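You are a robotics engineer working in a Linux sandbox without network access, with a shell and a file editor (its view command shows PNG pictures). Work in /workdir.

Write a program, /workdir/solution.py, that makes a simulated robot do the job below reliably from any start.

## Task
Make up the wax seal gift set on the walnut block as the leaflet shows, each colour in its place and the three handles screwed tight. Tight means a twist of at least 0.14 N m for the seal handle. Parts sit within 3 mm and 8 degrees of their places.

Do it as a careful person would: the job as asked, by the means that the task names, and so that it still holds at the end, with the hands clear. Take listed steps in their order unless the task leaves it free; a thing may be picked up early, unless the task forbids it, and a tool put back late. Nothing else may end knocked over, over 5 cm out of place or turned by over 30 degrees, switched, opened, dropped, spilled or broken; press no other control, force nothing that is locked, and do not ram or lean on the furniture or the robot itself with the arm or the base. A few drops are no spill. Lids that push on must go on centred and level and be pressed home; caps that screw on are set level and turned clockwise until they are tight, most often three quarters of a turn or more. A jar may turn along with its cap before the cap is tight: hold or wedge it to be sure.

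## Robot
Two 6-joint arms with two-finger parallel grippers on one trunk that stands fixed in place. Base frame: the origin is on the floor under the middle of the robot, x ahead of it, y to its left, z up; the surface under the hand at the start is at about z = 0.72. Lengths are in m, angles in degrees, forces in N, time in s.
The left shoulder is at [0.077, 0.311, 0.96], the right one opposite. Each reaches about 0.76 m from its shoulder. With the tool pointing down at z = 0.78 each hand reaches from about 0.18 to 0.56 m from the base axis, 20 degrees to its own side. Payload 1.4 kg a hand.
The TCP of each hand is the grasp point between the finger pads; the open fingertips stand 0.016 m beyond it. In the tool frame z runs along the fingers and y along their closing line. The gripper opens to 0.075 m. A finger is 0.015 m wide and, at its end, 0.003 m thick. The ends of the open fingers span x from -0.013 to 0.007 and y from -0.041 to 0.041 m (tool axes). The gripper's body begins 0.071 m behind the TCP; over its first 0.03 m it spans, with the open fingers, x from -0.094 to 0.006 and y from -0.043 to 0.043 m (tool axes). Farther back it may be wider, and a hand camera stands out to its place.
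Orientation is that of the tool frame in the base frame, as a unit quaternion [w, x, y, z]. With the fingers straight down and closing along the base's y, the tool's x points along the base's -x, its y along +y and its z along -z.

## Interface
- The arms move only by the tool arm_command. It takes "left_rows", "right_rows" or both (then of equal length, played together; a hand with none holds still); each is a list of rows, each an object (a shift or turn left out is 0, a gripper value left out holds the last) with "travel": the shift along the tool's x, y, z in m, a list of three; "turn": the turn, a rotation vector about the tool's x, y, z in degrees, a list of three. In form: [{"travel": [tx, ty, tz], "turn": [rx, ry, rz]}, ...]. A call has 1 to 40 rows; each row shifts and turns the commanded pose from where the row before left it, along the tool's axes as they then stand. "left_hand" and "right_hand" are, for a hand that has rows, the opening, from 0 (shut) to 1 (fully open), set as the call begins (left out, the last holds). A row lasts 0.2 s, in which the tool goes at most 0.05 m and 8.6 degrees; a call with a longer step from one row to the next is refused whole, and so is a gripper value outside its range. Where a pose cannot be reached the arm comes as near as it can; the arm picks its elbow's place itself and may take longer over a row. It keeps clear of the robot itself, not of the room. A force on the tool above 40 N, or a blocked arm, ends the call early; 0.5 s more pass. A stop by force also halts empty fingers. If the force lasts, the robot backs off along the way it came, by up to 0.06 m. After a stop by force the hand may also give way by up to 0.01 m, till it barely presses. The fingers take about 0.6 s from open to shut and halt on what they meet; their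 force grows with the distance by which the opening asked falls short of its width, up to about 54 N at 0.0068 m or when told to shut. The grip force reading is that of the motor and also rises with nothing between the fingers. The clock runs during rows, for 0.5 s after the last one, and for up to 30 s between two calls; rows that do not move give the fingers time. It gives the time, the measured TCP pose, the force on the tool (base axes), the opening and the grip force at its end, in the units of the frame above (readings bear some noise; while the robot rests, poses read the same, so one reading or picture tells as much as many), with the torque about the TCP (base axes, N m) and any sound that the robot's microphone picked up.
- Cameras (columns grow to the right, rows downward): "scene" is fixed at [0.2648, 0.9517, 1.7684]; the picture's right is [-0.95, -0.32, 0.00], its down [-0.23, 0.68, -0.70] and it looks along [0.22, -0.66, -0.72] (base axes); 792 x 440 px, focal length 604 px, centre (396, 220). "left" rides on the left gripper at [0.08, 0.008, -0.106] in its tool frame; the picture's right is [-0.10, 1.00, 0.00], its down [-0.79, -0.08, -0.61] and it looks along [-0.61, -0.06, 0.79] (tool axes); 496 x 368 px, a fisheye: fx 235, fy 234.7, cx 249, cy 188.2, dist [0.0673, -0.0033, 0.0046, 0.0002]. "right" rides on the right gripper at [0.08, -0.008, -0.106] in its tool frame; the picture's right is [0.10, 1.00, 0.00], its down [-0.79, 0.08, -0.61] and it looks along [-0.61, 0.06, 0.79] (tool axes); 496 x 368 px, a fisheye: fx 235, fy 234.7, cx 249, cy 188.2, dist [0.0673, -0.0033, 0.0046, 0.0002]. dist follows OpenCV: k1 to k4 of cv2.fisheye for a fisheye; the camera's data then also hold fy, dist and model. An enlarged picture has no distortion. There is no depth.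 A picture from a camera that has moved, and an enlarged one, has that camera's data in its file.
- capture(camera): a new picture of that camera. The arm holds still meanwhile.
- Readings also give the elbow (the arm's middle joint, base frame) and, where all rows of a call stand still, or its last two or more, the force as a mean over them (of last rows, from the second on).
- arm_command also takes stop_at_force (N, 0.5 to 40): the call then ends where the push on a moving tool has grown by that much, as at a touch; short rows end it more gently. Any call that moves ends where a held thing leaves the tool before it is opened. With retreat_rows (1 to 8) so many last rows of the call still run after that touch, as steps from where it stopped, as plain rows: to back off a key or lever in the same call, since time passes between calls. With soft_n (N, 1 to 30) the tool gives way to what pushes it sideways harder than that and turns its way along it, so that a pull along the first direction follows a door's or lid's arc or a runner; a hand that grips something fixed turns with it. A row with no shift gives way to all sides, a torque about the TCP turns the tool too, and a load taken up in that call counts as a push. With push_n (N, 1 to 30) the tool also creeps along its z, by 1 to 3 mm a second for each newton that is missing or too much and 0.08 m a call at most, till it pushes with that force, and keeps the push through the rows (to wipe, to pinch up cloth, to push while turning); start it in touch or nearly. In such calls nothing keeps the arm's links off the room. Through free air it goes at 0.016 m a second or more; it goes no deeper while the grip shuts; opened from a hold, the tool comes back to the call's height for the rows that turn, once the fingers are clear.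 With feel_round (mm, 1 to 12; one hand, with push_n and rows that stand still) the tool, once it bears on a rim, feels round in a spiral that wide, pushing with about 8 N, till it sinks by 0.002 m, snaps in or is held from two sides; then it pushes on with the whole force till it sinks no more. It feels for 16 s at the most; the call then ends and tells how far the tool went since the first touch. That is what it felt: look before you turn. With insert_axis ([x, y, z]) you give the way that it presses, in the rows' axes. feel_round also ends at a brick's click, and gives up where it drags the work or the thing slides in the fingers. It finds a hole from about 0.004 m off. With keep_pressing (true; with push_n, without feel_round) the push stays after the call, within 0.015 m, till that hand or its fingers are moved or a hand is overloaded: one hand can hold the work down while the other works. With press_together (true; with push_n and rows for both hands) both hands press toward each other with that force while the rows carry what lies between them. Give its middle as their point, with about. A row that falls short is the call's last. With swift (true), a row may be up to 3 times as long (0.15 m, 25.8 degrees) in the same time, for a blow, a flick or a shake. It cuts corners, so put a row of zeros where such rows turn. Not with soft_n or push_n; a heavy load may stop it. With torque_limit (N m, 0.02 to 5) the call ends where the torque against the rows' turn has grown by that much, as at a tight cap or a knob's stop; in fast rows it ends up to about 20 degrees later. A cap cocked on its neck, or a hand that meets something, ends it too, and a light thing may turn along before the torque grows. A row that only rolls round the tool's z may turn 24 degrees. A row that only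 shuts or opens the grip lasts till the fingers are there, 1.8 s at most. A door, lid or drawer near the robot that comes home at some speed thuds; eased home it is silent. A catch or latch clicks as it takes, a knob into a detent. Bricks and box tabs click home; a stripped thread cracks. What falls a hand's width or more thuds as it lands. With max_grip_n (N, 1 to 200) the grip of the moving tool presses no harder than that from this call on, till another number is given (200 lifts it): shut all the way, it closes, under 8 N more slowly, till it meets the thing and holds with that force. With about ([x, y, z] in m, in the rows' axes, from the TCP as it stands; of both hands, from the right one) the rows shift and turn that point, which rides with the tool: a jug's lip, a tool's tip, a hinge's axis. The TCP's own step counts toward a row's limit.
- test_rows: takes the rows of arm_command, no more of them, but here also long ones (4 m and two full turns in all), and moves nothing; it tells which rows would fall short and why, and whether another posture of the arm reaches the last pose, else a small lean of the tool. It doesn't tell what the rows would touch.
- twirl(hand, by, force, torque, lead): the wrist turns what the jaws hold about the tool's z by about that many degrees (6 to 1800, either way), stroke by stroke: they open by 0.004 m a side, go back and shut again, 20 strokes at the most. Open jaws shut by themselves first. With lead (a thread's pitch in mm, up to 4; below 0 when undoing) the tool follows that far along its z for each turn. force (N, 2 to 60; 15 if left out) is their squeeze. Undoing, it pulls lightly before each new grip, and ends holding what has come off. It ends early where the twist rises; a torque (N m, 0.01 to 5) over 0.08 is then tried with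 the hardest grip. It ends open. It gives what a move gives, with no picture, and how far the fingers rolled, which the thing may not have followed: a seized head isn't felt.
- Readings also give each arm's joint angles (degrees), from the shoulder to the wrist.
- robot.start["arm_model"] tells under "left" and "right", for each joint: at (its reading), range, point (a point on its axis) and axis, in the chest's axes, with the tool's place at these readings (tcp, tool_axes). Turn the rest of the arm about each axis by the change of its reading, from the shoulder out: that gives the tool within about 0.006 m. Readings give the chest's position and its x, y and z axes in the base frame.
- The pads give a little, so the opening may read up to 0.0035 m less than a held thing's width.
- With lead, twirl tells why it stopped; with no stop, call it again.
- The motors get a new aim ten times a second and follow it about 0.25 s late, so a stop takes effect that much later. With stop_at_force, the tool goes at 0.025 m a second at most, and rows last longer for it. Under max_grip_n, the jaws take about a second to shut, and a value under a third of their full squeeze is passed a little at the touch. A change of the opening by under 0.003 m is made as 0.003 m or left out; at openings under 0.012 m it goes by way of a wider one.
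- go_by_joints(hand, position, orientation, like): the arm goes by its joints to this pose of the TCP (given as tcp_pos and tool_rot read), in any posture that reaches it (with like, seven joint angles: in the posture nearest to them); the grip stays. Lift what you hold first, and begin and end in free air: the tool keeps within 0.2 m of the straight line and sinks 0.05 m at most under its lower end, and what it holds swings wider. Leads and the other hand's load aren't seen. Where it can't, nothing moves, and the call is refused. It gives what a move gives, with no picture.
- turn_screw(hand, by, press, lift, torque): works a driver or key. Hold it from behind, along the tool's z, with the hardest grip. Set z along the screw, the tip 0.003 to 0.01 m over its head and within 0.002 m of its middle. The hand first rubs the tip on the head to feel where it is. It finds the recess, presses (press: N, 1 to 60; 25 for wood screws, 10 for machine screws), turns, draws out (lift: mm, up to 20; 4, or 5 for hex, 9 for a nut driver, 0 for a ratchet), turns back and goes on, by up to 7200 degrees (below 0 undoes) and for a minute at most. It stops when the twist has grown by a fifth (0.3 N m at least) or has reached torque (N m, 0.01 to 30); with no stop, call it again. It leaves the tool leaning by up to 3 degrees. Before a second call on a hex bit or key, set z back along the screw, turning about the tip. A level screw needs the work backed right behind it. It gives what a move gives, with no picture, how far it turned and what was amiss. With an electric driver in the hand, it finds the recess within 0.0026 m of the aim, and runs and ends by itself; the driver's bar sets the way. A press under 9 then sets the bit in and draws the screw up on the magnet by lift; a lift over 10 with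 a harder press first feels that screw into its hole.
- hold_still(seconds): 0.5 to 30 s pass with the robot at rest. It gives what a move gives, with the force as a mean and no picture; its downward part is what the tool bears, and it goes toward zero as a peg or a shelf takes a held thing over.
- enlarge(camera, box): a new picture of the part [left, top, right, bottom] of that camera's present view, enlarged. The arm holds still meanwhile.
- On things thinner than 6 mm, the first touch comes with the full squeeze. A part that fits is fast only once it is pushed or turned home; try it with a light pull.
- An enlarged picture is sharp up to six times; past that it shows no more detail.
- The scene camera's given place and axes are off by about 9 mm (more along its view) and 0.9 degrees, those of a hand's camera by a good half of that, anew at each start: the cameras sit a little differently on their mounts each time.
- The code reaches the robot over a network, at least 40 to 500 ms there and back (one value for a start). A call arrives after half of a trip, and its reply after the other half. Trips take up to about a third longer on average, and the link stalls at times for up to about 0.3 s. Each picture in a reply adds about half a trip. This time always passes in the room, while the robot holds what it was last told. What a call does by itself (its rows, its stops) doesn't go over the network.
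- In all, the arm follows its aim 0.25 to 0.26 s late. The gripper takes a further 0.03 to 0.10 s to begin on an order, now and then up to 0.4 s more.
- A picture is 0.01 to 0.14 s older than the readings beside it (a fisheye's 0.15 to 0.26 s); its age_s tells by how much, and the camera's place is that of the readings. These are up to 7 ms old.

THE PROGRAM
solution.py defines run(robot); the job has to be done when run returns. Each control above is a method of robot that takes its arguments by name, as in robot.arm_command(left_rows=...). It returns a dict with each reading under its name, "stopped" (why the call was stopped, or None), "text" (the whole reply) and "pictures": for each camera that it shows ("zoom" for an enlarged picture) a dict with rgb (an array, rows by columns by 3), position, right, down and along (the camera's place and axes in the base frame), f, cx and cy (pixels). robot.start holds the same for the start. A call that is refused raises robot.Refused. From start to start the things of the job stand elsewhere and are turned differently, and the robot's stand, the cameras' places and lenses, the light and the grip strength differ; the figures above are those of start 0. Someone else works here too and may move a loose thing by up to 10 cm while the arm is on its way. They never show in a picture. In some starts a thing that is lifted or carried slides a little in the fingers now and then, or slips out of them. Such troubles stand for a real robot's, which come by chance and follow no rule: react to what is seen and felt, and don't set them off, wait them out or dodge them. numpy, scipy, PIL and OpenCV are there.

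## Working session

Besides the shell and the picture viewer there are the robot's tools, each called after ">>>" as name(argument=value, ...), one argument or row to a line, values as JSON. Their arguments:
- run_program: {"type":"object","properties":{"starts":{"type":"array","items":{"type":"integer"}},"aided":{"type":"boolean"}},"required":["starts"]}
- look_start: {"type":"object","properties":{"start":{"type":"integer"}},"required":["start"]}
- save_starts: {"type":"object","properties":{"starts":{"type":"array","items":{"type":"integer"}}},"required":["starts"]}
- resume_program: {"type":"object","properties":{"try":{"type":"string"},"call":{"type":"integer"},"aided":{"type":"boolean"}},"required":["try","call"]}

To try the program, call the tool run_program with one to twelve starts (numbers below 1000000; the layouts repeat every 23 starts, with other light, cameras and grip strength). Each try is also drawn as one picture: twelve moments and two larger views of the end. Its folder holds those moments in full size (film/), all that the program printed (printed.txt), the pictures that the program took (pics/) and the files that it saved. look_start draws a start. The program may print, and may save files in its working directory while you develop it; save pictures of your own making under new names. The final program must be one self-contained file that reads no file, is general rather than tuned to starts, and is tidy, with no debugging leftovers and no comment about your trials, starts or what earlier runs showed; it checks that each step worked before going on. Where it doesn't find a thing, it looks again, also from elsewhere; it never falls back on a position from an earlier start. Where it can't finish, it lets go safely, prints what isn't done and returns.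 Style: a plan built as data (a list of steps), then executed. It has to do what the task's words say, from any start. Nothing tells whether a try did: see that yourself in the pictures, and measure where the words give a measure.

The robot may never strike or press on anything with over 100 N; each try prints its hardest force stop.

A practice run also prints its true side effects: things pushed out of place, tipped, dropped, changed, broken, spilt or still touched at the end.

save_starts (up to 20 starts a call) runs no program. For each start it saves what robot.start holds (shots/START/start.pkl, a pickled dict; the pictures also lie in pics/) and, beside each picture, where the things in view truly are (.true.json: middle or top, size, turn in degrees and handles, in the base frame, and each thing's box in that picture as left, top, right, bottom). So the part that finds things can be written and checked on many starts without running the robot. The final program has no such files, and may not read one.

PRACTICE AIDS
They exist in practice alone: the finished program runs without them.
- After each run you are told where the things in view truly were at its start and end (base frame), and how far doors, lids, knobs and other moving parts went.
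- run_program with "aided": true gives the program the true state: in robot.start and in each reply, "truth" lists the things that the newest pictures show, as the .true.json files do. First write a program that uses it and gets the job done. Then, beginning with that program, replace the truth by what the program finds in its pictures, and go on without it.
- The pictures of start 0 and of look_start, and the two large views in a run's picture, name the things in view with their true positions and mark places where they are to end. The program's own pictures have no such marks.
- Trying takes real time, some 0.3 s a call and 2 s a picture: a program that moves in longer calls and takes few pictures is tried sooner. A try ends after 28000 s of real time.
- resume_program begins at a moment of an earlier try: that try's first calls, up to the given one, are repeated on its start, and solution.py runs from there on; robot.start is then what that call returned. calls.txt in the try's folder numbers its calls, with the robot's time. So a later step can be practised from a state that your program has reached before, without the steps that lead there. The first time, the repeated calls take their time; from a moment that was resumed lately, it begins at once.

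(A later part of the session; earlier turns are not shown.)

```bash
cd /workdir/dev; cat work.py
```

```text
# ---------------------------------------------------------------- the work

LIKELY, CLOSE = 0.25, 0.3
ON_STUD, SCREWED_HOME, STUD_TOP = 21 * MM, 16 * MM, 25 * MM
PRESS, FARTHER = 5 * MM, (0, 0, 4, 0, -3, 8)
STROKE_OPENING, STROKE_GRIP, STROKE_PACE, TWIST = 43 * MM, 45, 6, 0.2


def seat_of(pocket):
    return shift(np.r_[np.array(POCKETS[pocket][0]) * MM, -POCKET_DEPTH])


def highest_corner(form, T, goal):
    """How far the underside of a part is above where it belongs, at the most."""
    home = apply(nearest_turn(form, goal, T), form.shape.corners)
    return (apply(T, form.shape.corners) - home)[home[:, 2] < goal[2, 3] + MM, 2].max()


def spiral(radius):
    """Level shifts that wind outward to a radius in mm."""
    return [0.24 * MM * a * np.array([np.cos(a), np.sin(a), 0]) for a in np.sqrt(np.arange(0, (radius / 0.24) ** 2, 11))]


def resting_pose(hand):
    return hand.base @ tool_pose([0.3, 0.45 * SIDE[hand.name], 0.96])


class Bench:
    """The two hands, and what they know of the things on the table."""

    def __init__(self, robot):
        self.hands = [Hand(robot, name) for name in SIDE]
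        self.sightings, self.placed, self.upset, self.failed_grips = [], {}, set(), []

    def fixed(self, but=()):
        return [(PARTS[name].form.shape, T) for name, T in self.placed.items() if name not in but]

    def loose(self, but=None):
        return [(s.part.form.shape, s.pose) for s in self.sightings if s is not but and s.score > LIKELY]

    def things(self):
        return self.fixed() + self.loose()

    # Getting about

    def travel(self, hand, T, opening=None):
        """Brings a hand to a pose, with the other hand out of the way."""
        for other in self.hands:
            if other is not hand:
                self.park(other)
        self.fly(hand, T, opening)

    def fly(self, hand, T, opening=None):
        """Moves as high over the things as it has to."""
        obstacles, hand.error = Obstacles(self.things()), np.zeros((2, 3))
        paths = [hand.arc(*[shift(Z * max(0, level - P[2, 3])) @ P for P in (hand.pose, T)], T)
                 for level in (-1, 0.06, 0.1, 0.14, 0.19)]
        hand.follow(min(paths, key=lambda path: obstacles.risk(hand, path, max(opening or 0, hand.width))), opening=opening)

    def park(self, hand):
        if not hand.parked:
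            self.fly(hand, resting_pose(hand))
            hand.parked = True

    def withdraw(self, hand):
        up = hovering(hand.pose, HOVER)
        hand.move(up if hand.room(up) > 5 else hand.pose @ shift(-HOVER * Z))

    # Looking

    def observe(self, hand, point, radius, doubtful=(), anchor=True, by_board=False):
        """Takes a picture, and corrects the hand's pose by the block and the parts that are surely in their places.

        If asked to, it makes do with the board where the block does not show."""
        view, sure = hand.look(point, radius), [name for name in self.placed if name not in doubtful]
        blockers = hand.gripper() + hand.carried() + self.loose() + self.fixed(but=sure)
        tool, shown = localise(view, hand.pose, point, self.fixed(but=doubtful), blockers)
        if shown:
            hand.correct(tool, anchor=anchor and shown > 0.25)
        elif by_board and (found := orient(view, hand.pose, point, self.fixed(), blockers)):
            hand.correct(*found)
        view.pose = hand.pose @ hand.mount
        return view

    def search(self, hand, point, radius):
        """Looks for loose parts round a point and brings the sightings up to date."""
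        view, blockers = self.observe(hand, point, radius, by_board=True), hand.gripper() + self.fixed()
        found = detect(view, [p for p in PARTS.values() if p.name not in self.placed], blockers, self.sightings)

        def in_plain_view(s):
            corners = apply(s.pose, s.part.form.shape.corners)
            return (length(corners - view.eye).max() < CLOSE + 0.05 and view.shows(view.pixels(corners), 15).all()
                    and view.hidden(corners + 4 * MM * Z, blockers + [(RAISED, HERE)]).mean() < 0.2)

        def worth(s):
            return s.score / (s.distance + 0.3)

        self.sightings = [s for s in self.sightings if not in_plain_view(s)]
        for new in found:
            rivals = [s for s in self.sightings if s not in found and s.part.colour == new.part.colour
                      and length(middle_of(s.part, s.pose) - middle_of(new.part, new.pose))
                      < 0.55 * (s.part.form.shape.radius + new.part.form.shape.radius)]
            if all(worth(new) > 0.8 * worth(s) for s in rivals):
                self.sightings = [s for s in self.sightings if s not in rivals] + [new]
        return found

    def face(self, point, distance, aside=0):
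        """Brings the hand that has the best view of a point there."""
        things, options = self.fixed() + [(RAISED, HERE)], []
        things = [(shape, T) for shape, T in things if shape.distance(apply(inv(T), point)) > 0]
        obstacles = Obstacles(self.things())
        for hand in self.hands:
            across = max(0, -SIDE[hand.name] * apply(inv(hand.base), point)[1])
            for cost, T in hand.vantages(point, distance, aside):
                eye = (T @ hand.mount)[:3, 3]
                cost += any(shape.entry(apply(inv(P), eye), apply(inv(P), point[None])) < 0.9 for shape, P in things)
                cost += 10 * obstacles.risk_at(T, hand.width) + 0.3 * hand.parked + 3 * across
                options.append((cost, hand, T))
        if not options:
            return None
        _, hand, T = min(options, key=lambda o: o[0])
        self.travel(hand, T)
        return hand

    def look_at(self, point, distance, radius, aside=0):
        hand = self.face(point, distance, aside)
        return self.search(hand, point, radius) if hand else []

    def take_bearings(self, hand, point, distance, aside):
        """Searches a picture for the whole block, and tells whether the hand has learnt from it."""
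        for _, T in hand.vantages(point, distance, aside)[:1]:
            hand.follow(hand.arc(T))
            view = hand.look(point, 0.19)
            block, score = max((fit(view, FIXTURE, T, 3, 10, hand.gripper(), view.likeness("pale"), 14)
                                for T in search_block(view, point)), key=lambda f: f[1])
            if score > 0.45 and (not hand.anchors or alike(block, HERE, 60, 12)):
                tool = inv(block) @ hand.pose
                if not hand.anchors:
                    hand.base = inv(shift(block[:3, 3]) @ turn(Z * bearing(block[:3, 0])))
                hand.correct(tool)
                hand.error = np.zeros((2, 3))
                return True
        return False

    def find_block(self):
        """Each hand finds how its camera sits, and sees the block from several sides."""
        for hand in self.hands:
            hand.follow(hand.arc(resting_pose(hand)), opening=FULL_OPENING)
        for hand in self.hands:
            calibrated = bool(hand.anchors) or hand.calibrate()
            for x, y, aside in ((0.54, 0.03, 0), (0.54, 0.03, 20), (0.5, 0.2, 0), (0.5, -0.12, 0), (0.38, 0.03, 0)):
                point = np.array([x, y * SIDE[hand.name], 0.72 - TABLE])
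                if not calibrated:
                    hand.follow(hand.arc(tool_pose([0.35, point[1] + 0.15 * SIDE[hand.name], 0.96], aside)))
                    calibrated = hand.calibrate()
                if calibrated and not hand.anchors:
                    self.take_bearings(hand, point, 0.42, aside)
            if not hand.anchors:
                raise Setback("the block was not found")
            for distance, aside in ((0.32, 35), (0.32, -35), (0.25, 0)):
                self.take_bearings(hand, np.zeros(3), distance, aside * SIDE[hand.name])
            self.park(hand)

    def survey(self, aside=0):
        for x, y in ((0.11, 0.13), (0.11, 0.39), (-0.16, 0.39), (-0.16, 0.13),
                     (-0.16, -0.13), (-0.16, -0.39), (0.11, -0.39), (0.11, -0.13)):
            self.look_at(np.array([x, y, -15 * MM]), 0.36, 0.165, aside)

    def find(self, part):
        """Looks closely wherever a part may be, from several sides, till it is seen well."""
        for aside, enough in ((0, 0.38), (35, 0.32), (-35, 0.26)):
            tried = []
            if aside:
                self.survey(aside / 2)
            for _ in range(5):
                leads = [s for s in self.sightings if s.part.colour == part.colour
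                         and all(length(middle_of(s.part, s.pose) - p) > 0.03 for p in tried)]
                if not leads:
                    break
                lead = max(leads, key=lambda s: s.score + 1 if s.part is part else s.distance - s.score)
                spot = middle_of(lead.part, lead.pose)
                found = self.look_at(spot, 0.2, 0.06 if lead.score > LIKELY else 0.12, aside)
                good = [s for s in found if s.part is part and s.score > enough]
                if good:
                    return max(good, key=lambda s: s.score)
                near = [s for s in found if s.part.colour == part.colour and length(middle_of(s.part, s.pose) - spot) < 0.03]
                if not any(s.score > LIKELY for s in near):
                    self.look_at(spot, 0.34, 0.17, aside)
                tried.append(spot)
        raise Setback(f"the {part.name} was not found")

    def watch(self, hand, point=None):
        """Looks how the part sits in the fingers, and tells its pose."""
        part, hold, _ = hand.load
        point = middle_of(part, hand.pose @ inv(hold)) if point is None else point
        view = self.observe(hand, point, part.form.shape.radius + 0.03)
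        T, score = in_fingers(view, part, hand.pose @ inv(hold), hand.pose, hand.gripper() + self.fixed())
        if score < 0.22:
            raise Setback(f"the {part.name} does not show in the fingers")
        hand.load = hand.load._replace(hold=inv(T) @ hand.pose)
        return T

    def sits(self, view, hand, name, slack=0):
        """Whether a picture shows a part where it was put."""
        part, goal = PARTS[name], self.placed[name]
        T, score = refit(view, part, goal, hand.gripper() + self.fixed([name]), 3, [1.5, 1.5, 3])
        return score > 0.3 and astray(view, part.form, T, goal) < part.form.play + slack

    def amiss(self, *names, slack=0):
        """The parts that are not in their places, after looks from other sides too where that is in doubt."""
        places = {name: middle_of(PARTS[name], self.placed[name]) for name in names if name in self.placed}
        amiss = []
        for half in (-1, 1):
            doubtful = [name for name in places if places[name][1] * half > 0]
            for aside in (0, 35, -35):
                middle = np.mean([places[name] for name in doubtful], 0) if doubtful else None
                if doubtful and (hand := self.face(middle, 0.24, aside)):
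                    view = self.observe(hand, middle, 0.085, doubtful)
                    doubtful = [name for name in doubtful if not self.sits(view, hand, name, slack)]
            amiss += doubtful
        return amiss

    def check(self, *names):
        """A part that is out of place counts as loose again; a handle, or a die under one, as not yet tight."""
        amiss = self.amiss(*names)
        for name, T in [(name, self.placed[name]) for name in amiss]:
            handles = {other for other, P in self.placed.items() if PARTS[other].form is HANDLE and length(P[:2, 3] - T[:2, 3]) < 0.01}
            self.upset |= handles
            if not handles:
                self.lose(PARTS[name], T)
        if amiss:
            raise Setback(f"not in place: {', '.join(amiss)}")

    def lose(self, part, T):
        """Notes where to look first for a part that is loose."""
        self.placed.pop(part.name, None)
        self.upset.add(part.name)
        middle = middle_of(part, T)
        self.sightings.append(Sighting(part, shift(Z * min(0, 0.03 - GROUND.gap(middle))) @ T, LIKELY, CLOSE))

    # Handling

    def approach(self, part, goal):
        """Brings an open hand over a part, ready for a grip from which there is a way to the goal.

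        With every new look it becomes less ready to change over to another grip."""
        seen, hand, route = self.find(part), None, Route(part.form, goal, self.hands)
        for resolve in (0, 1.5, 3, 6, 9, 12, 15):
            def surcharge(candidate, T):
                failed = sum(3.0 * alike(T, other, 25, 25) for other in self.failed_grips)
                return failed - (0 if candidate is not hand else resolve * alike(hovering(T, HOVER), hand.pose, 20, 14))

            route.obstacles = Obstacles(self.fixed() + self.loose(but=seen))
            take = route.take(seen.pose, surcharge)
            if take.cost == np.inf:
                raise Setback(f"there is no way to grip the {part.name}")
            over = hovering(seen.pose @ take.grip, HOVER)
            if take.hand is hand and alike(over, hand.pose, 20, 14):
                return take, seen, route
            hand = take.hand
            self.travel(hand, over, take.opening)
            found = self.search(hand, middle_of(part, seen.pose), 0.075)
            found = [s for s in found if s.part is part and s.score > max(LIKELY, 0.5 * seen.score)]
            if found:
                seen = max(found, key=lambda s: s.score)
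            else:
                self.failed_grips.append(seen.pose @ take.grip)
                self.lose(part, seen.pose)
                seen, hand = self.find(part), None
        raise Setback(f"the {part.name} is not seen the same way twice")

    def scoop(self, hand, grip, take):
        """With slanting jaws, slides the lower fingertip along the table in under a handle and keeps it down."""
        side = -int(np.sign(grip[2, 1]))
        finger = apply(grip @ shift(side * Y * take.opening / 2), FINGERS[side].corners)
        ahead = unit(-side * grip[:3, 1] * [1, 1, 0])
        touching = shift(-Z * (SURFACE.gap(finger).min() + MM)) @ grip
        path = [shift(ahead * mm * MM) @ touching for mm in range(-6, 5, 2)]
        hand.follow(between(hand.pose, path[0], 4 * MM) + path, pressing=True)
        for mm in (3, 5, 7):
            if hand.read("contact_force")[2] < 9:
                hand.follow([shift(-Z * mm * MM) @ path[-1]], pressing=True)

    def draw_near(self, rake, T):
        path = [T @ P for P in rake.path]
        down, up = ([shift(Z * mm * MM) @ P for mm in range(3, 25, 3)] for P in (path[0], path[-1]))
        rake.hand.move(down[-1], 10 * MM)
        rake.hand.follow(down[::-1] + path + up)

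    def pick_up(self, part, goal):
        """Takes a part. Where grips keep missing, it tries farther and nearer, which the camera is least sure of."""
        for _ in range(8):
            take, seen, route = self.approach(part, goal)
            if isinstance(take, Take):
                break
            self.draw_near(take, seen.pose)
        else:
            raise Setback(f"the {part.name} stays out of reach")
        hand, grip = take.hand, seen.pose @ take.grip
        misses = sum(length(other[:3, 3] - grip[:3, 3]) < 0.03 for other in self.failed_grips)
        sight = unit(middle_of(part, seen.pose) - (hand.pose @ hand.mount)[:3, 3])
        grip = shift(sight * FARTHER[misses % len(FARTHER)] * MM) @ grip
        self.failed_grips.append(grip)
        hand.move(hovering(grip, 24 * MM), opening=take.opening)
        if take.makeshift and abs(grip[2, 1]) > 0.4:
            self.scoop(hand, grip, take)
        else:
            hand.move(grip, 5 * MM, stop_at_force=10)
        hand.shut(part.form.squeeze)
        width = hand.width + part.form.squeeze * PAD_GIVE
        if abs(width - take.width) > 3.5 * MM:
            raise Setback(f"the fingers have missed the {part.name}")
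        hand.load = Load(part, part.form.as_felt(take.hold, width), width)
        self.sightings = [s for s in self.sightings if s is not seen and (s.part is not part or s.score > LIKELY)]
        hand.move(shift(0.015 * Z) @ hovering(hand.pose, HOVER - 0.015))
        self.watch(hand)
        self.failed_grips.pop()
        return take, route

    def release(self, hand):
        hand.open(hand.load.width + 2 * NARROW_GAP + MM)
        self.withdraw(hand)

    def set_down(self, hand, T):
        part, hold, _ = hand.load
        self.travel(hand, shift(Z * 0.04) @ T @ hold)
        with suppress(Setback):
            self.watch(hand)
        hand.move(shift(Z * 0.02) @ T @ hand.load.hold)
        lowest = apply(T, part.form.shape.corners)[:, 2].min()
        hand.move(shift(Z * (TABLE - PRESS - lowest)) @ T @ hand.load.hold, 4 * MM, pressing=True)
        self.release(hand)
        self.lose(part, T)

    def fetch(self, part, goal):
        """Gets a part into a hand in such a way that it can be put at its goal."""
        for _ in range(5):
            take, route = self.pick_up(part, goal)
            hand = take.hand
            T, arrived = route.put(hand, hand.load.hold, hand.load.width, take.makeshift)
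            if T is None:
                raise Setback(f"the {part.name} is held awkwardly")
            if arrived:
                return hand, T
            self.set_down(hand, T)
        raise Setback(f"the {part.name} does not come to lie handily")

    def gather(self):
        """Brings in the handles that have rolled far off, while none stands on the block in the arms' way."""
        for part in [part for part in PARTS.values() if part.form is HANDLE]:
            seen = max((s for s in self.sightings if s.part is part), key=lambda s: s.score, default=None)
            if seen and remote(self.hands, middle_of(part, seen.pose)):
                take, route = self.pick_up(part, seat_of("square pocket") @ shift(Z * ON_STUD))
                T, _ = route.put(take.hand, take.hand.load.hold, take.hand.load.width, makeshift=True)
                if T is None:
                    raise Setback(f"there is no place for the {part.name}")
                self.set_down(take.hand, T)

    def insert(self, hand, goal, depth):
        """Lines the held part up over its goal, where a rim stands this high, and lowers it home.

        A stick that catches on the rim with one end is tried again toward the other. Otherwise a part that catches
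        feels round, also nearer and farther, which the camera is least sure of."""
        part, obstacles, spot = hand.load.part, Obstacles(self.things()), middle_of(hand.load.part, goal)
        aside, downhill = np.zeros(3), None

        def above(height):
            return shift(Z * height + aside) @ goal @ hand.load.hold

        self.travel(hand, above(depth + 25 * MM))
        T = self.watch(hand)
        away = unit((spot - (hand.pose @ hand.mount)[:3, 3]) * [1, 1, 0])
        for farther, radius in ((0, 0), (0, 3), (0, 4.5), (-2, 3), (4, 3), (-2, 4.5)):
            step, radius = (farther * away, radius) if downhill is None else (2 * downhill, 0)
            goal, aside = nearest_turn(part.form, goal, T), aside + step * MM
            if hand.room(above(0)) < 2 or obstacles.crowding(above(depth - MM)[None], *np.full((2, 1), hand.width)) == np.inf:
                break
            hand.follow([above(depth + mm * MM) for mm in (14, 9, 4)])
            self.watch(hand, spot)
            down = [above(z) for z in np.linspace(depth + 3 * MM, depth - PRESS, 4)]
            hand.follow(down + [shift(p) @ down[-1] for p in spiral(radius)] + [above(-2.5 * MM)], pressing=True)
            T = self.watch(hand, spot)
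            if highest_corner(part.form, T, goal) < depth / 2 and length(middle_of(part, T)[:2] - spot[:2]) < 5 * MM:
                return goal
            downhill = -np.sign(T[2, 0] * T[0, 0]) * X if part.form is STICK and abs(T[2, 0]) > 0.03 else None
        if part.form is HANDLE or highest_corner(part.form, T, goal) > depth + 3 * MM:
            raise Setback(f"the {part.name} does not go in")
        return goal

    def put(self, name, goal, depth):
        part = PARTS[name]
        hand, goal = self.fetch(part, goal)
        self.placed[name] = self.insert(hand, goal, depth)
        self.sightings = [s for s in self.sightings if s.part is not part]
        self.release(hand)
        return hand

    def lay(self, name, pocket):
        if name not in self.placed:
            hand, part = self.put(name, seat_of(pocket), POCKET_DEPTH), PARTS[name]
            view = self.observe(hand, middle_of(part, self.placed[name]), part.form.shape.radius + 0.03, [name])
            if not self.sits(view, hand, name):
                self.check(name)

    def recover(self):
        """After a setback, sets down what is still held and takes the hands out of the things."""
        for hand in self.hands:
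            if hand.holding:
                with suppress(Setback):
                    self.put_aside(hand)
            if hand.holding:
                with suppress(Setback):
                    hand.move(shift(Z * (TABLE - hand.pose[2, 3])) @ hand.pose, 5 * MM, stop_at_force=8, pressing=True)
            if hand.load:
                self.lose(hand.load.part, hand.carried()[0][1])
            if hand.anchors and not hand.parked:
                with suppress(Setback):
                    hand.open(max(hand.width + 8 * MM, 15 * MM))
                    self.withdraw(hand)

    def put_aside(self, hand):
        hand.move(shift(Z * 0.03) @ hand.pose)
        part, hold, width = hand.load
        T, _ = Route(part.form, HERE, self.hands, Obstacles(self.things())).put(hand, hold, width, makeshift=True)
        if T is not None:
            self.set_down(hand, T)

    # Screwing

    def in_sight(self, eye, name, die, radius):
        """Whether the other parts leave a view of where a handle meets its die."""
        joint = apply(self.placed[die], ring(polygon(4, radius), SCREWED_HOME))
        return not concealed(eye, joint, self.fixed([name, die])).any()

    def stroke(self, name, die):
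        """The hand and the poses for a long clockwise stroke round a standing handle, with steep fingers if possible."""
        obstacles, options = Obstacles(self.fixed([name]) + self.loose()), []
        bulb = shift(np.r_[self.placed[name][:2, 3], 58 * MM + (ON_STUD + SCREWED_HOME) / 2 - POCKET_DEPTH])
        for hand, lean in product(self.hands, range(10, 56, 5)):
            poses = np.array([bulb @ tool_pose([0, 0, 0], heading, lean) @ shift(-PADS) for heading in range(720, 0, -6)])
            free = (hand.room(poses) > 12) & (hand.angles(poses)[:, 2] > BENT_ELBOW) & (hand.room(poses @ shift(-HOVER * Z)) > 6)
            free[free] = obstacles.crowding(poses[free], *np.outer([STROKE_OPENING, 27 * MM], np.ones(free.sum()))) < 2.5
            for first, last in np.flatnonzero(np.diff(np.r_[False, free, False])).reshape(-1, 2):
                spare = max(0, last - first - 25) // 2
                run = poses[first + spare:last - spare]
                while len(run) and not self.in_sight((run[-1] @ hand.mount)[:3, 3], name, die, 11 * MM):
                    run = run[:-1]
                options += [(min(len(run), 25) - np.interp(lean, [0, 40, 55], [0, 5, 16]), hand, run)] * int(len(run) > 5)
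        if not options:
            raise Setback(f"there is no room to turn the {name}")
        return max(options, key=lambda o: o[0])[1:]

    def examine(self, hand, name, die):
        """Looks how far a handle has gone down on its die, unless another part is in the way."""
        seat, blockers = self.placed[die], hand.gripper() + self.fixed([name, die])
        view = self.observe(hand, seat[:3, 3] + 0.03 * Z, 0.06, [name], anchor=False)
        if self.in_sight(view.eye, name, die, 6 * MM):
            D, _ = refit(view, PARTS[die], seat, blockers + [(HANDLE.shape, self.placed[name])], 4, [0.7, 0.7, 3], np.zeros(3))
            H, score = refit(view, PARTS[name], D @ inv(seat) @ self.placed[name], blockers, 3, [0.4, 0.4, 3], np.zeros(3))
            if score < LIKELY:
                raise Setback(f"the {name} does not show on its die")
            self.placed[name] = seat @ shift(Z * np.clip((inv(D) @ H)[2, 3], SCREWED_HOME, ON_STUD))

    def is_down(self, name, die):
        return self.placed[name][2, 3] - self.placed[die][2, 3] < SCREWED_HOME + 1.5 * MM

    def rehearse(self, hand, poses, name, die):
        """Goes backward along a stroke with open fingers, and tells the poses to aim at so as to follow it truly."""
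        self.travel(hand, poses[-1] @ shift(-HOVER * Z), STROKE_OPENING)
        self.examine(hand, name, die)
        marks, errors = [len(poses) - 1, len(poses) // 2, 0], []
        for last, mark in zip(marks[:1] + marks, marks):
            hand.follow(between(hand.pose, poses[last], 10 * MM) + list(poses[mark:last][::-1]), STROKE_PACE)
            self.examine(hand, name, die)
            errors.append(hand.error)
        errors = interp1d(marks, errors, axis=0)(range(len(poses)))
        return np.array([nudged(T, *-error) for T, error in zip(poses, errors)])

    def twist(self, hand, poses, piece):
        """Turns through a stroke piece by piece, and tells how far it got and whether the handle withstood."""
        for end in range(piece, len(poses) + piece - 1, piece):
            hand.follow(shift(-Z * PRESS) @ poses[end - piece + 1:end + 1], STROKE_PACE, pressing=True)
            if hand.read("wrist_torque")[2] > TWIST:
                return end, True
        return len(poses), False

    def screw_on(self, name, die):
        """Sets a handle on its die's stud and turns it stroke by stroke, till it has twice withstood the twist."""
        if self.amiss(name, slack=6 * MM):
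            self.lose(PARTS[name], self.placed[name])
            self.check(die)
        if die not in self.placed:
            raise Setback(f"the {die} is not in its pocket")
        if name not in self.placed:
            self.put(name, self.placed[die] @ shift(Z * ON_STUD), STUD_TOP - ON_STUD)
        hand, poses = self.stroke(name, die)
        poses, stops, turned = self.rehearse(hand, poses, name, die), 0, 0
        while turned < 3000 and stops < 4:
            hand.error = np.zeros((2, 3))
            hand.shut(STROKE_GRIP if turned < 2000 else 200)
            if abs(hand.width - 26 * MM) > 3 * MM:
                raise Setback(f"the fingers have missed the {name}")
            end, withstood = self.twist(hand, poses, 5 if stops or self.is_down(name, die) else len(poses))
            hand.open(STROKE_OPENING)
            self.examine(hand, name, die)
            stops, turned = (stops + 1) * withstood, turned + 6 * end
            if stops > 1 and self.is_down(name, die):
                self.placed[name] = self.placed[die] @ shift(Z * SCREWED_HOME)
                return self.withdraw(hand)
            hand.error = np.zeros((2, 3))
            hand.follow(poses[end::-1], STROKE_PACE)
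        raise Setback(f"the {name} does not get tight")
```

```bash
cd /workdir/dev; cat hand.py see.py
```

```text
# ---------------------------------------------------------------- the robot

SIDE = {"left": 1.0, "right": -1.0}
JOINT_RANGE = np.array([[-140, 140], [-88, 118], [16, 175], [-88, 88], [-88, 88], [-118, 118]], float)
UPPER_ARM, FOREARM, ELBOW_KINK, BENT_ELBOW = 0.264, 0.2523, 13.77, 45
WRIST = np.array([-0.044, 0, -0.1663])
PADS = np.array([-2, 0, 7]) * MM
FULL_OPENING, PAD_GIVE = 0.075, 0.033 * MM


def finger_solids(side):
    """A finger whose pad lies at y = 0, from sections (z, x from, x to, y from, y to)."""
    sections = [(16, -4.3, 5, 0, 2), (14, -6.8, 6.5, 0, 2.7), (-12, -29, 6.5, 0, 7.5), (-53, -80, 6.5, 3.8, 25)]
    corners = [[(x, side * y, z) for x in (a, b) for y in (c, d)] for z, a, b, c, d in sections]
    return [Solid(np.concatenate(part) * MM) for part in (corners[:3], corners[2:])]


FINGERS = {side: Shape(*finger_solids(side)) for side in (-1, 1)}
PALM = Shape(box((-90, -43, -101), (8, 43, -62)))
BODY = Shape(*PALM.solids, box((55, -28, -135), (106, 28, -92)), prism(polygon(8, 30) - (44, 0), -330, -101))


def tool_pose(p, heading=0.0, lean=0.0):
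    """Fingers down, turned to a heading and leaning out along it, with the camera behind."""
    return shift(p) @ turn(Z * heading) @ turn(Y * (180 - lean))


def hub(name):
    return np.array([0.06, 0.3 * SIDE[name], 0.96])


def joint_angles(name, T):
    x, z = T[..., :3, 0], T[..., :3, 2]
    wrist = T[..., :3, 3] + T[..., :3, :3] @ WRIST - hub(name)
    outward = unit(wrist * [1, 1, 0])
    pitch = np.arctan2((z * outward).sum(-1), z[..., 2]) % (2 * np.pi)
    out = (wrist * outward).sum(-1) - 0.02 - 0.074 * np.sin(pitch)
    up = wrist[..., 2] - 0.074 * np.cos(pitch)
    upper, fore = UPPER_ARM, FOREARM
    cosine = (out ** 2 + up ** 2 - upper ** 2 - fore ** 2) / (2 * upper * fore)
    bend = np.arccos(np.clip(cosine, -1, 1))
    shoulder = np.arctan2(out, up) - np.arctan2(fore * np.sin(bend), upper + fore * np.cos(bend))
    elbow = bend + np.radians(ELBOW_KINK)
    level = np.cos(pitch)[..., None] * outward - np.sin(pitch)[..., None] * Z
    return np.degrees(np.stack([
        np.arctan2(wrist[..., 1], wrist[..., 0]), shoulder, elbow - np.maximum(cosine - 1, 0), pitch - shoulder - elbow,
        np.arcsin(np.clip((z * np.cross(Z, outward)).sum(-1), -1, 1)),
        np.arctan2((np.cross(level, x) * z).sum(-1), (level * x).sum(-1))], -1))


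def pose_at(name, angles):
    base, shoulder, elbow, wrist, side, roll = angles
    arm = shift(hub(name)) @ turn(Z * base) @ shift(0.02 * X) @ turn(Y * shoulder)
    arm = arm @ shift(UPPER_ARM * Z) @ turn(Y * (elbow - ELBOW_KINK)) @ shift(FOREARM * Z) @ turn(Y * (wrist + ELBOW_KINK))
    return arm @ shift(0.074 * Z) @ turn(-X * side) @ turn(Z * roll) @ shift(-WRIST)


def bent(name, T, by):
    """Where a tool pose goes when the joints turn on by some degrees."""
    angles = joint_angles(name, T)
    return pose_at(name, angles + by) @ inv(pose_at(name, angles)) @ T


def blend(A, B, part):
    rotation, travel = offset(A, B)
    return nudged(A, rotation * part, travel * part)


def between(A, B, step=0.04, degrees=7.5):
    rotation, travel = offset(A, B)
    count = int(max(1, np.ceil(length(travel) / step), np.ceil(length(rotation) / degrees)))
    return [blend(A, B, (i + 1) / count) for i in range(count)]


def paced(name, chain, pace):
    """The rows, call by call, that go along a chain of poses with a gentle start and end.

    No joint turns faster than the pace, and the elbow the slower the straighter it is."""
    angles = joint_angles(name, np.array(chain))
    angles[:, 2] = 100 * np.log(np.maximum(angles[:, 2] - ELBOW_KINK, 8))
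    turns = abs(np.diff(angles, axis=0)).max(1).clip(0, 60)
    clock, ramp = np.r_[0, np.cumsum(np.maximum(1, turns / pace))], int(min(turns.max(), pace) / 2.5)
    calls = int(np.ceil(clock[-1] / (40 - ramp)))
    ticks = np.arange(int(np.ceil(clock[-1] / calls)) + ramp) + 1
    progress = np.r_[0, np.cumsum(np.tile(np.minimum(ticks, ticks[::-1]).clip(0, ramp + 1), calls))]
    places = np.interp(progress / progress[-1] * clock[-1], clock, range(len(chain)))
    poses = np.array([blend(chain[int(at)], chain[int(np.ceil(at))], at % 1) for at in places])
    rows = [{"travel": S[:3, 3].tolist(), "turn": turn_of(S).tolist()} for S in inv(poses[:-1]) @ poses[1:]]
    return [rows[i:i + len(ticks)] for i in range(0, len(rows), len(ticks))]


class Setback(Exception):
    """A step has not worked."""


Load = namedtuple("Load", "part hold width")


class Hand:
    """One arm with its camera.

    Its poses are true ones in the block's frame. They follow from the readings by where the robot stands (base),
    what the joints' readings lack (bias) and what the last picture showed beyond that (error)."""

    def __init__(self, robot, name):
        self.robot, self.name, self.reply = robot, name, robot.start
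        self.lens = robot.start["pictures"][name]
        self.base, self.bias, self.error = np.eye(4), np.zeros(6), np.zeros((2, 3))
        self.doubt, self.anchors = np.diag([30.0, 30, 30, 5, 3, 3, 3, 3, 3]) ** 2, []
        self.aim, self.load, self.parked = self.reading, None, False
        axes = np.array([self.lens[k] for k in ("right", "down", "along")]).T
        self.mount = inv(self.reading) @ frame(Rotation.from_matrix(axes).as_matrix(), self.lens["position"])

    def read(self, what):
        return self.reply[f"{self.name}_{what}"]

    @property
    def reading(self):
        return frame(Rotation.from_quat(np.roll(self.read("tool_rot"), -1)).as_matrix(), self.read("tcp_pos"))

    @property
    def pose(self):
        return nudged(self.reckoned(), *self.error)

    @property
    def width(self):
        return self.read("width")

    @property
    def holding(self):
        return self.load is not None and self.width > 3 * MM

    def reckoned(self, more=0):
        return self.base @ bent(self.name, self.reading, self.bias + more)

    def as_read(self, T):
        return bent(self.name, inv(self.base) @ nudged(T, *-self.error), -self.bias)

    def correct(self, tool, vagueness=0, anchor=True):
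        """Takes a pose for the true one, as far as it is neither vague nor unlikely.

        An anchor in a new posture also improves base and bias, by a Kalman step."""
        def gap(A, B):
            rotation, travel = offset(A, B)
            return np.r_[travel / MM, rotation]

        reckoned, angles = self.reckoned(), joint_angles(self.name, self.reading)
        H = np.c_[np.eye(6)[:, :3], np.transpose([gap(reckoned, self.reckoned(more)) for more in np.eye(6)])]
        expected = H @ self.doubt @ H.T + np.diag([1.5] * 3 + [0.45] * 3) ** 2
        weights, surprise = inv(expected + vagueness), gap(reckoned, tool)
        if np.any(vagueness) and surprise @ weights @ surprise > 25:
            return
        change = expected @ weights @ gap(self.pose, tool)
        tool, at_ease = nudged(self.pose, change[3:], change[:3] * MM), length(offset(self.reading, self.aim)[1]) < 4 * MM
        if anchor and at_ease and all(abs(angles - other).max() > 8 for other in self.anchors):
            gain = self.doubt @ H.T @ weights
            step = gain @ surprise
            self.base, self.bias = shift(step[:3] * MM) @ self.base, self.bias + step[3:]
            self.doubt = self.doubt - gain @ H @ self.doubt
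            self.anchors.append(angles)
        self.error = np.array(offset(self.reckoned(), tool))

    def outward(self, point):
        """The level way from the shoulder to a point."""
        return (point - apply(self.base, hub(self.name))) * [1, 1, 0]

    def angles(self, T):
        return joint_angles(self.name, inv(self.base) @ T) - self.bias

    def room(self, T):
        """Degrees left to the nearest joint's end or to the robot's body, or mm to the full reach; below zero it is out of reach."""
        angles = self.angles(T)
        inward, bend = -SIDE[self.name] * angles[..., 0], angles[..., 2] - ELBOW_KINK
        body = np.minimum(70 - inward, 170 - angles[..., 2] - np.maximum(inward, 12))
        joints = np.minimum(angles - JOINT_RANGE[:, 0], JOINT_RANGE[:, 1] - angles).min(-1)
        return np.min([joints, body, 0.0157 * bend * abs(bend) + 2], 0)

    def gripper(self):
        return [(FINGERS[s], self.pose @ shift(s * Y * self.width / 2)) for s in (-1, 1)] + [(PALM, self.pose)]

    def carried(self):
        return [(self.load.part.form.shape, self.pose @ inv(self.load.hold))] if self.load else []

    def command(self, rows, opening=None, **options):
        if opening is not None:
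            options[f"{self.name}_hand"] = float(np.clip(opening / FULL_OPENING, 0, 1))
        self.parked, self.reply = False, self.robot.arm_command(**{f"{self.name}_rows": rows}, **options)
        if self.reply["stopped"]:
            self.aim = self.reading
        if self.load and abs(self.width - self.load.width) > 5 * MM:
            self.load = self.load._replace(width=self.width)
            raise Setback(f"the {self.load.part.name} has slipped")
        if self.reply["stopped"] and "stop_at_force" not in options:
            raise Setback(f"the {self.name} arm was stopped: {self.reply['stopped']}")

    def settle(self):
        for _ in range(5):
            before = self.reading
            self.command([{}])
            if alike(self.reading, before, 0.4, 0.25):
                return

    def follow(self, poses, pace=10, pressing=False, **options):
        """Leads the tool through poses. In free air, a part of what it then lags behind its aim is made up for."""
        chain = [self.aim]
        for T in poses if len(poses) else [self.pose]:
            chain += between(chain[-1], self.as_read(T), 0.047, 8.2)
        calls, self.aim = paced(self.name, chain, pace), chain[-1]
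        for rows in calls:
            self.command(rows, **options)
            if self.reply["stopped"]:
                break
        self.settle()
        if not pressing:
            rotation, travel = offset(self.reading, self.aim)
            self.aim = nudged(self.reading, (0.7 * rotation).clip(-0.6, 0.6), (0.7 * travel).clip(-2 * MM, 2 * MM))

    def move(self, T, step=0.02, **options):
        self.follow(between(self.pose, T, step), **options)

    def shut(self, force):
        self.command([{}] * 3, 0, max_grip_n=force)

    def open(self, opening):
        self.load = None
        self.command([{}] * 3, opening)

    def arc(self, *vias):
        """Poses from here through some others with the joints turning evenly, within their ranges and the elbow bent."""
        angles, path = self.angles(np.array([self.pose, *vias])), []
        on_way = angles[1:-1]
        on_way[:, 2] = np.maximum(on_way[:, 2], ELBOW_KINK)
        on_way[:, 1:4] += np.outer(np.maximum(BENT_ELBOW - on_way[:, 2], 0), [-0.5, 1, -0.5])
        on_way[:] = on_way.clip(JOINT_RANGE[:, 0] + 5, JOINT_RANGE[:, 1] - 5)
        for first, last in zip(angles, angles[1:]):
            count, excess = 1, 1
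            while excess >= 1 and abs(last - first).max() > 0.1:
                count = int(np.ceil(count * excess * 1.01))
                poses = [self.base @ pose_at(self.name, q + self.bias) for q in np.linspace(first, last, count)]
                excess = max(max(length(r) / 8, length(p) / 0.045) for r, p in map(offset, poses, poses[1:]))
                path += poses[1:] * int(excess < 1)
        return path

    def vantages(self, point, distance, aside=0):
        """Poses that show a point above the fingertips, with costs that favour near and steep views."""
        found = []
        for factor, above, lean in product((1, 1.2, 1.45, 1.75), (21, 31), range(-10, 50, 5)):
            T = tool_pose([0, 0, 0], bearing(self.outward(point)) + aside, lean)
            sight = T @ self.mount @ turn(X * above) @ shift(Z * distance * factor)
            T = shift(point - sight[:3, 3]) @ T
            if self.room(T) > 20:
                found.append((factor / abs(sight[2, 2]) ** 1.5 + 0.03 * above, T))
        return sorted(found, key=lambda f: f[0])

    def look(self, point, radius):
        """An enlarged picture of what lies round a point."""
        local = apply(inv(self.pose @ self.mount), point)
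        off_axis = min(np.arctan2(length(local[:2]), local[2]), 1.0)
        bent = off_axis * np.polyval(np.r_[self.lens["dist"][::-1], 1], off_axis ** 2)
        pixel = unit(local[:2]) * bent * self.lens["f"] + [self.lens["cx"], self.lens["cy"]]
        half = np.clip(np.arctan2(radius, length(local)) * self.lens["f"], 40, 110)
        middle = np.clip(pixel, half, np.array(self.lens["rgb"].shape[1::-1]) - half)
        return self.enlarge(np.r_[middle - half, middle + half])

    def enlarge(self, window):
        picture = self.robot.enlarge(camera=self.name, box=[int(v) for v in window])["pictures"]["zoom"]
        return View(picture, self.pose @ self.mount)

    def calibrate(self):
        """Finds how the camera sits on its mount from where the open fingertips show."""
        view, tool = self.enlarge([149, 130, 349, 330]), self.pose
        dark = np.clip((np.percentile(view.tone[..., 0], 85) - 0.35 - view.tone[..., 0]) / 0.4, 0, 1)
        fingers = Shape(*[Solid(s.corners + side * Y * self.width / 2) for side in FINGERS for s in FINGERS[side].solids])
        roots = [(Shape(box((-90, -80, -101), (8, 80, -35))), tool)]
        T, score = max((fit(view, fingers, tool @ shift(np.array([x, y, 0]) * MM), 0.2, 6, roots, dark, 14, tool, np.zeros(3))
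                        for x, y in product(range(-10, 11, 5), repeat=2)), key=lambda f: f[1])
        if score > 0.35:
            self.mount = inv(T @ shift(0.9 * MM * Z)) @ view.pose
        return score > 0.35


# ---------------------------------------------------------------- finding things

NEAREST = 0.02


@dataclass(eq=False)
class Sighting:
    part: Part
    pose: np.ndarray
    score: float
    distance: float


def middle_of(part, T):
    return apply(T, part.form.shape.middle)


def nearest_turn(form, goal, T):
    return max(goal @ form.turns, key=lambda G: (G[:3, :3] * T[:3, :3]).sum())


def attitude(form, up, yaw, middle=(0, 0, 0)):
    """The pose of a part with its middle at a place and one of its directions pointing up."""
    return shift(middle) @ turn(Z * yaw) @ turn(swing(up, Z)) @ shift(-form.shape.middle)


def silhouette(view, things, size=None, corner=0, scale=1):
    mask = np.zeros(size or view.rgb.shape[:2], np.uint8)
    for shape, T in things:
        for solid in shape.solids:
            points = apply(T, solid.corners)
            if ((points - view.eye) @ view.pose[:3, 2]).min() < NEAREST:
                points = apply(T, spread(*solid.ends, 0.01)[0])
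                points = points[(points - view.eye) @ view.pose[:3, 2] > NEAREST]
            if len(points):
                pixels = (view.pixels(points) - corner) * scale
                cv2.fillConvexPoly(mask, cv2.convexHull(np.int32(np.rint(8 * pixels))), 1, shift=3)
    return mask.astype(np.float32)


def grown(mask, pixels):
    disc = cv2.getStructuringElement(cv2.MORPH_ELLIPSE, (2 * int(abs(pixels) + 0.5) + 1,) * 2)
    return (cv2.dilate if pixels > 0 else cv2.erode)(mask, disc)


def search_block(view, middle):
    """The poses near a place at which pale pockets in a green frame match the picture best."""
    step, half, reach = 4, np.array([23, 37]), 85
    pockets, top, border = np.zeros((3, *(2 * half[::-1] + 1)), np.float32)
    for place, outline in POCKETS.values():
        cv2.fillPoly(pockets, [np.int32(8 * ((outline(0) + place) / step + half))], 1, shift=3)
    cv2.fillPoly(top, [np.int32(rectangle(145, 255) / step + half)], 1)
    cv2.polylines(border, [np.int32(rectangle(162, 272) / step + half)], True, 1, 3)
    pattern = np.dstack([pockets / pockets.sum() - (top - pockets) / (top - pockets).sum(), border / border.sum()])
    signs = np.dstack([view.likeness("pale"), view.likeness("green")])
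    grid = np.dstack(np.meshgrid(*[np.arange(-reach, reach + 1) * step * MM] * 2, [0]))
    found = []
    for pitch, yaw in product((-6, -3, 0, 3, 6), range(0, 360, 5)):
        T = turn(view.pose[:3, 0] * pitch, view.eye) @ shift(middle) @ turn(Z * yaw)
        pixels = view.pixels(apply(T, grid))
        score = cv2.matchTemplate(sample(signs, pixels) * view.shows(pixels)[..., None], pattern, cv2.TM_CCORR)
        _, best, _, (i, j) = cv2.minMaxLoc(score)
        found.append((best, T @ shift(grid[j + half[1], i + half[0]])))
    return [T for _, T in sorted(found, key=lambda f: -f[0])[:8]]


def guesses(view, form, spot, evidence, earlier):
    """Poses near a spot at which a part, lying as it did earlier or another way, covers the evidence well."""
    cell, inner, outer = form.shape.radius / 16, 22, 36
    scale, centre = length(spot - view.eye) / view.f / cell, view.pixels(spot)
    pixels = centre + np.dstack(np.meshgrid(*[np.arange(-outer, outer + 1)] * 2)) / scale
    patch = sample(evidence, pixels) * view.shows(pixels, 0)
    sight, tries, kept = unit(spot - view.eye), [], []
    poses = [shift(spot - apply(T, form.shape.middle)) @ T for T in earlier]
    poses += [attitude(form, up, yaw, spot) for up, yaw in product(form.rests + form.leanings, range(0, 360, form.yaw_step))]
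    for i, T in enumerate(poses):
        mask = silhouette(view, [(form.skin, T)], (2 * inner + 1,) * 2, centre - inner / scale, scale)
        _, cover, _, place = cv2.minMaxLoc(cv2.matchTemplate(patch, mask, cv2.TM_CCORR))
        tries.append((cover * (1.05 if i < len(earlier) else form.usual(T) ** 0.5), T, place))
    tries.sort(key=lambda t: -t[0])
    for cover, T, place in tries:
        if len(kept) == form.guesses or (kept and cover < 0.7 * tries[0][0]):
            break
        if all(form.apart(T, other) > 20 for other in kept):
            ray = view.rays(centre + (np.array(place) + inner - outer) / scale)
            kept.append(shift(view.eye + ray * ((spot - view.eye) @ sight) / (ray @ sight) - spot) @ T)
    return kept


def landed(view, part, T):
    """The poses along the line of sight at which a part touches the ground, the nearest to the given one first."""
    sight = unit(middle_of(part, T) - view.eye)
    ahead = FOOTING.landings(apply(T, part.form.shape.surface), sight, np.arange(-80, 80, 0.5) * MM)
    return [shift(sight * d) @ T for d in sorted(ahead, key=abs)] or [T]


def judge(view, part, T, like, clear, blockers):
    """Fits a part to the picture and rates how well its edges, its colour and its footing agree."""
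    form, sight = part.form, middle_of(part, T) - view.eye
    distance, sight = length(sight), unit(sight)
    level = np.ptp(SURFACE.heights[SURFACE.cells(apply(T, form.shape.surface))]) < MM
    tilt = 2 if level and form.lean(T) < 1 else 8
    slack = (3 + 25 * distance * length(sight[:2]) / abs(sight[2])) / abs(sight[2])
    span = max(4.0, 3 * MM * view.f / distance)
    T, edges = fit(view, form.shape, T, [tilt, tilt, 8], 2.5 * np.eye(3) + np.outer(sight, sight) * slack / 2,
                   blockers, view.outline(part.colour), span)
    mask = silhouette(view, [(form.skin, T)])
    beside = grown(mask, span) * (1 - grown(silhouette(view, [(form.shape, T)]), 1)) * (4 if part.colour == "white" else 1)
    covered = (mask * like).sum()
    colour = covered / (covered + (mask * (1 - like) * clear).sum() + (beside * like).sum() + 1)
    whole = min(1, 1.3 * covered / (mask.sum() + 1)) * view.shows(view.pixels(apply(T, form.shape.corners))).mean()
    lacking = landed(view, part, T)[0][:3, 3] - T[:3, 3]
    footing = 0.5 + 0.5 / (1 + (length(lacking) / MM / slack / 2) ** 2)
    footing *= np.interp(form.lean(T), [4, 10], [1, 0.7 if level else 1]) * np.interp(-sight[2], [0.2, 0.4], [0.3, 1])
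    T = shift(lacking * np.interp(distance, [0.12, 0.3], [0.5, 1])) @ T
    return Sighting(part, T, edges * colour * np.sqrt(whole) * footing * form.usual(T), distance)


def colour_map(view, colour, faded):
    """How much each pixel looks like a part of this colour, given what of the fixture lies behind it."""
    like = view.likeness(colour, faded)
    if colour == "green":
        rim = silhouette(view, [(Shape(FRAME), HERE)]) * (1 - silhouette(view, [(Shape(BLOCK), HERE)]))
        return like * (1 - 0.5 * grown(rim, 4))
    if colour == "white":
        return like * (1 - 0.5 * grown(silhouette(view, [(FLOORS, HERE)]), 5))
    if colour == "gold":
        dull = np.clip(6 * (view.tone[..., 2] - 0.3), 0, 1) * (abs(view.tone[..., 1] - 0.35) < 0.3)
        return np.maximum(like, dull * (1 - grown(silhouette(view, [(FIXTURE, HERE)]), 4)))
    return like


def identify(view, parts, spot, like, clear, blockers, earlier):
    """The best account of a patch of colour: one of some parts, as it was seen earlier or in a new pose."""
    earlier = [s for s in earlier if s.part in parts and length(middle_of(s.part, s.pose) - spot) < 0.06
               and silhouette(view, [(s.part.form.shape, s.pose)], (1, 1), view.pixels(spot)).any()]
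    starts = [(s.part, s.pose) for s in earlier]
    starts += [(part, T) for part in parts
               for guess in guesses(view, part.form, spot, like - (1 - like) * clear, [s.pose for s in earlier if s.part is part])
               for T in landed(view, part, guess)]
    best = None
    while starts:
        new = max((judge(view, part, T, like, clear, blockers) for part, T in starts), key=lambda s: s.score)
        if best and new.score < best.score + 0.02:
            break
        best, starts = new, [(new.part, new.pose @ slide) for slide in new.part.form.slides]
    return best


def detect(view, parts, blockers, earlier):
    """The parts that show in a picture."""
    found, blockers = [], list(blockers)
    taken = grown(silhouette(view, blockers), 2)
    for colour in dict.fromkeys(part.colour for part in parts):
        vivid, like = (colour_map(view, colour, faded) * (1 - taken) for faded in (False, True))
        left = grown(grown(np.uint8(vivid > 0.6), -3), 3)
        while left.any():
            _, labels, stats, centres = cv2.connectedComponentsWithStats(left)
            blob = 1 + stats[1:, cv2.CC_STAT_AREA].argmax()
            ray = view.rays(centres[blob])
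            distance = min(GROUND.landings((view.eye - 8 * MM * Z)[None], ray, np.arange(0.04, 1, MM)), default=1)
            spot, area = view.eye + distance * ray, stats[blob, cv2.CC_STAT_AREA] * (distance / view.f / MM) ** 2
            fitting = [p for p in parts if p.colour == colour and 0.12 * (p.form.shape.radius / MM) ** 2 < area < 4000]
            on_table = -0.34 < spot[0] < 0.3 and abs(spot[1]) < 0.56
            best = on_table and identify(view, fitting, spot, like, 1 - taken, blockers + [(RAISED, HERE)], earlier)
            if best and best.score > 0.15:
                found.append(best)
                blockers.append((best.part.form.shape, best.pose))
                mask = grown(silhouette(view, blockers[-1:]), MM * view.f / distance)
                taken, like = np.maximum(taken, mask), like * (1 - mask)
                left = grown(grown(left * np.uint8(1 - mask), -3), 3)
            else:
                left[labels == blob] = 0
    return found


def refit(view, part, T, blockers, turns, shifts, pivot=None, starts=(HERE,)):
    """The pose of a part that is known to be about somewhere, and how well it fits."""
    span, blockers = MM * view.f / length(middle_of(part, T) - view.eye), blockers + [(RAISED, HERE)]

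    def best_from(poses, spans):
        return max((fit(view, part.form.shape, P, turns, shifts, blockers, view.outline(part.colour), span * mm, T, pivot)
                    for P, mm in product(poses, spans)), key=lambda f: f[1])

    found, _ = best_from([start @ T for start in starts], (1.5, 4))
    return best_from([found @ slide for slide in [HERE, *part.form.slides]], (1, 2.5))


def in_fingers(view, part, T, tool, blockers):
    """The pose of a held part and how well it fits. That it has swung or slid is believed only if that fits better."""
    closing, pads = tool[:3, 1], apply(tool, 10 * MM * Z)
    across, spin = np.outer(closing, closing), np.outer(T[:3, 2], T[:3, 2])
    freedom = 1.5 * np.eye(3) + 7 * (across + spin), 3 * np.eye(3) - 2 * across, apply(inv(T), pads)
    kept = refit(view, part, T, blockers, *freedom)
    if kept[1] > 0.55:
        return kept
    slides = [shift(tool[:3, :3] @ [x * MM, 0, z * MM]) @ turn(closing * swung, pads)
              for x, z in ((0, 0), (7, 0), (-7, 0), (0, 6)) for swung in (0, 15, -15)]
    slid = refit(view, part, T, blockers, *freedom, slides)
    return slid if slid[1] > kept[1] + 0.12 else kept


def astray(view, form, T, goal):
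    """How far the corners of a part seem from their places at the most; depth, which shows less well, counts less."""
    corners = apply(T, form.shape.corners)
    off, sight = corners - apply(nearest_turn(form, goal, T), form.shape.corners), unit(corners - view.eye)
    return length(off - 0.5 * sight * (off * sight).sum(1, keepdims=True)).max()


class Landmarks:
    """The edges that a picture should show of the fixture and of the parts that are in their places."""
    middle = np.zeros(3)

    def __init__(self, view, fixture, placed, blockers, gap):
        found, fixture = [], (fixture, HERE)
        for thing in [fixture, *placed]:
            shape, T = thing
            points, along, outline = shape.edges(apply(inv(T), view.eye), gap)
            points, along = apply(T, points), along @ T[:3, :3].T
            keep = view.shows(view.pixels(points)) & ((points[:, 2] > 0.5 * MM) | (thing is fixture))
            keep[keep] = ~view.hidden(points[keep], blockers + [other for other in placed if other is not thing])
            found.append((points[keep], along[keep], outline[keep] & (thing is fixture)))
        self.found = [np.concatenate(x) for x in zip(*found)]

    def edges(self, eye, gap):
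        return self.found


def localise(view, tool, point, placed, blockers):
    """The tool's pose as the set in a picture tells it, and how much of the block's top (0 to 1) bears that out."""
    top = ring(np.array(list(product(range(-70, 71, 10), range(-125, 126, 10)))), 0) * MM
    shown = (view.shows(view.pixels(top)) & ~view.hidden(top, blockers)).mean()
    if shown < 0.08:
        return tool, 0.0
    span, pale = MM * view.f / length(point - view.eye), view.likeness("pale")
    marks = Landmarks(view, FIXTURE, placed, blockers, 5 * MM / span)
    starts = [(0, 0, 1.5), (0, 0, 4), *ring(polygon(6, 4), 2)]
    T, score = max((fit(view, marks, shift(view.pose[:3, :2] @ [x, y] * MM), 0.8, 3, [], pale, max(3, span * mm), HERE, tool[:3, 3])
                    for x, y, mm in starts), key=lambda f: f[1])
    return inv(T) @ tool, shown * (score > 0.3)


def orient(view, tool, point, placed, blockers):
    """The tool's pose as the board's edges tell it, or None. As they leave much open, it comes with a covariance (mm, degrees)."""
    span, cork = MM * view.f / length(point - view.eye), view.likeness("cork")
    marks = Landmarks(view, BARE, placed, blockers, MM)
    starts = [(0, 0, 2), (0, 0, 5), *ring(polygon(6, 5), 2.5), *ring(polygon(10, 11), 2.5)]
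    T, score = max((fit(view, marks, shift(view.pose[:3, :2] @ [x, y] * MM), 0.7, 5, [], cork, max(3, span * mm), HERE, tool[:3, 3])
                    for x, y, mm in starts), key=lambda f: f[1] - 0.01 * length(apply(f[0], point) - point) / MM)
    if score < 0.45 or not (found := edge_marks(view, marks, T, cork, [], 2)):
        return None
    points, pull, place, weight = found
    J = np.c_[unit(pull), np.radians(np.cross(points - tool[:3, 3], unit(pull))) / MM] / 1.3
    return inv(T) @ tool, inv(J.T @ (J * met(place, weight)[:, None]) + 1e-4 * np.eye(6))
```

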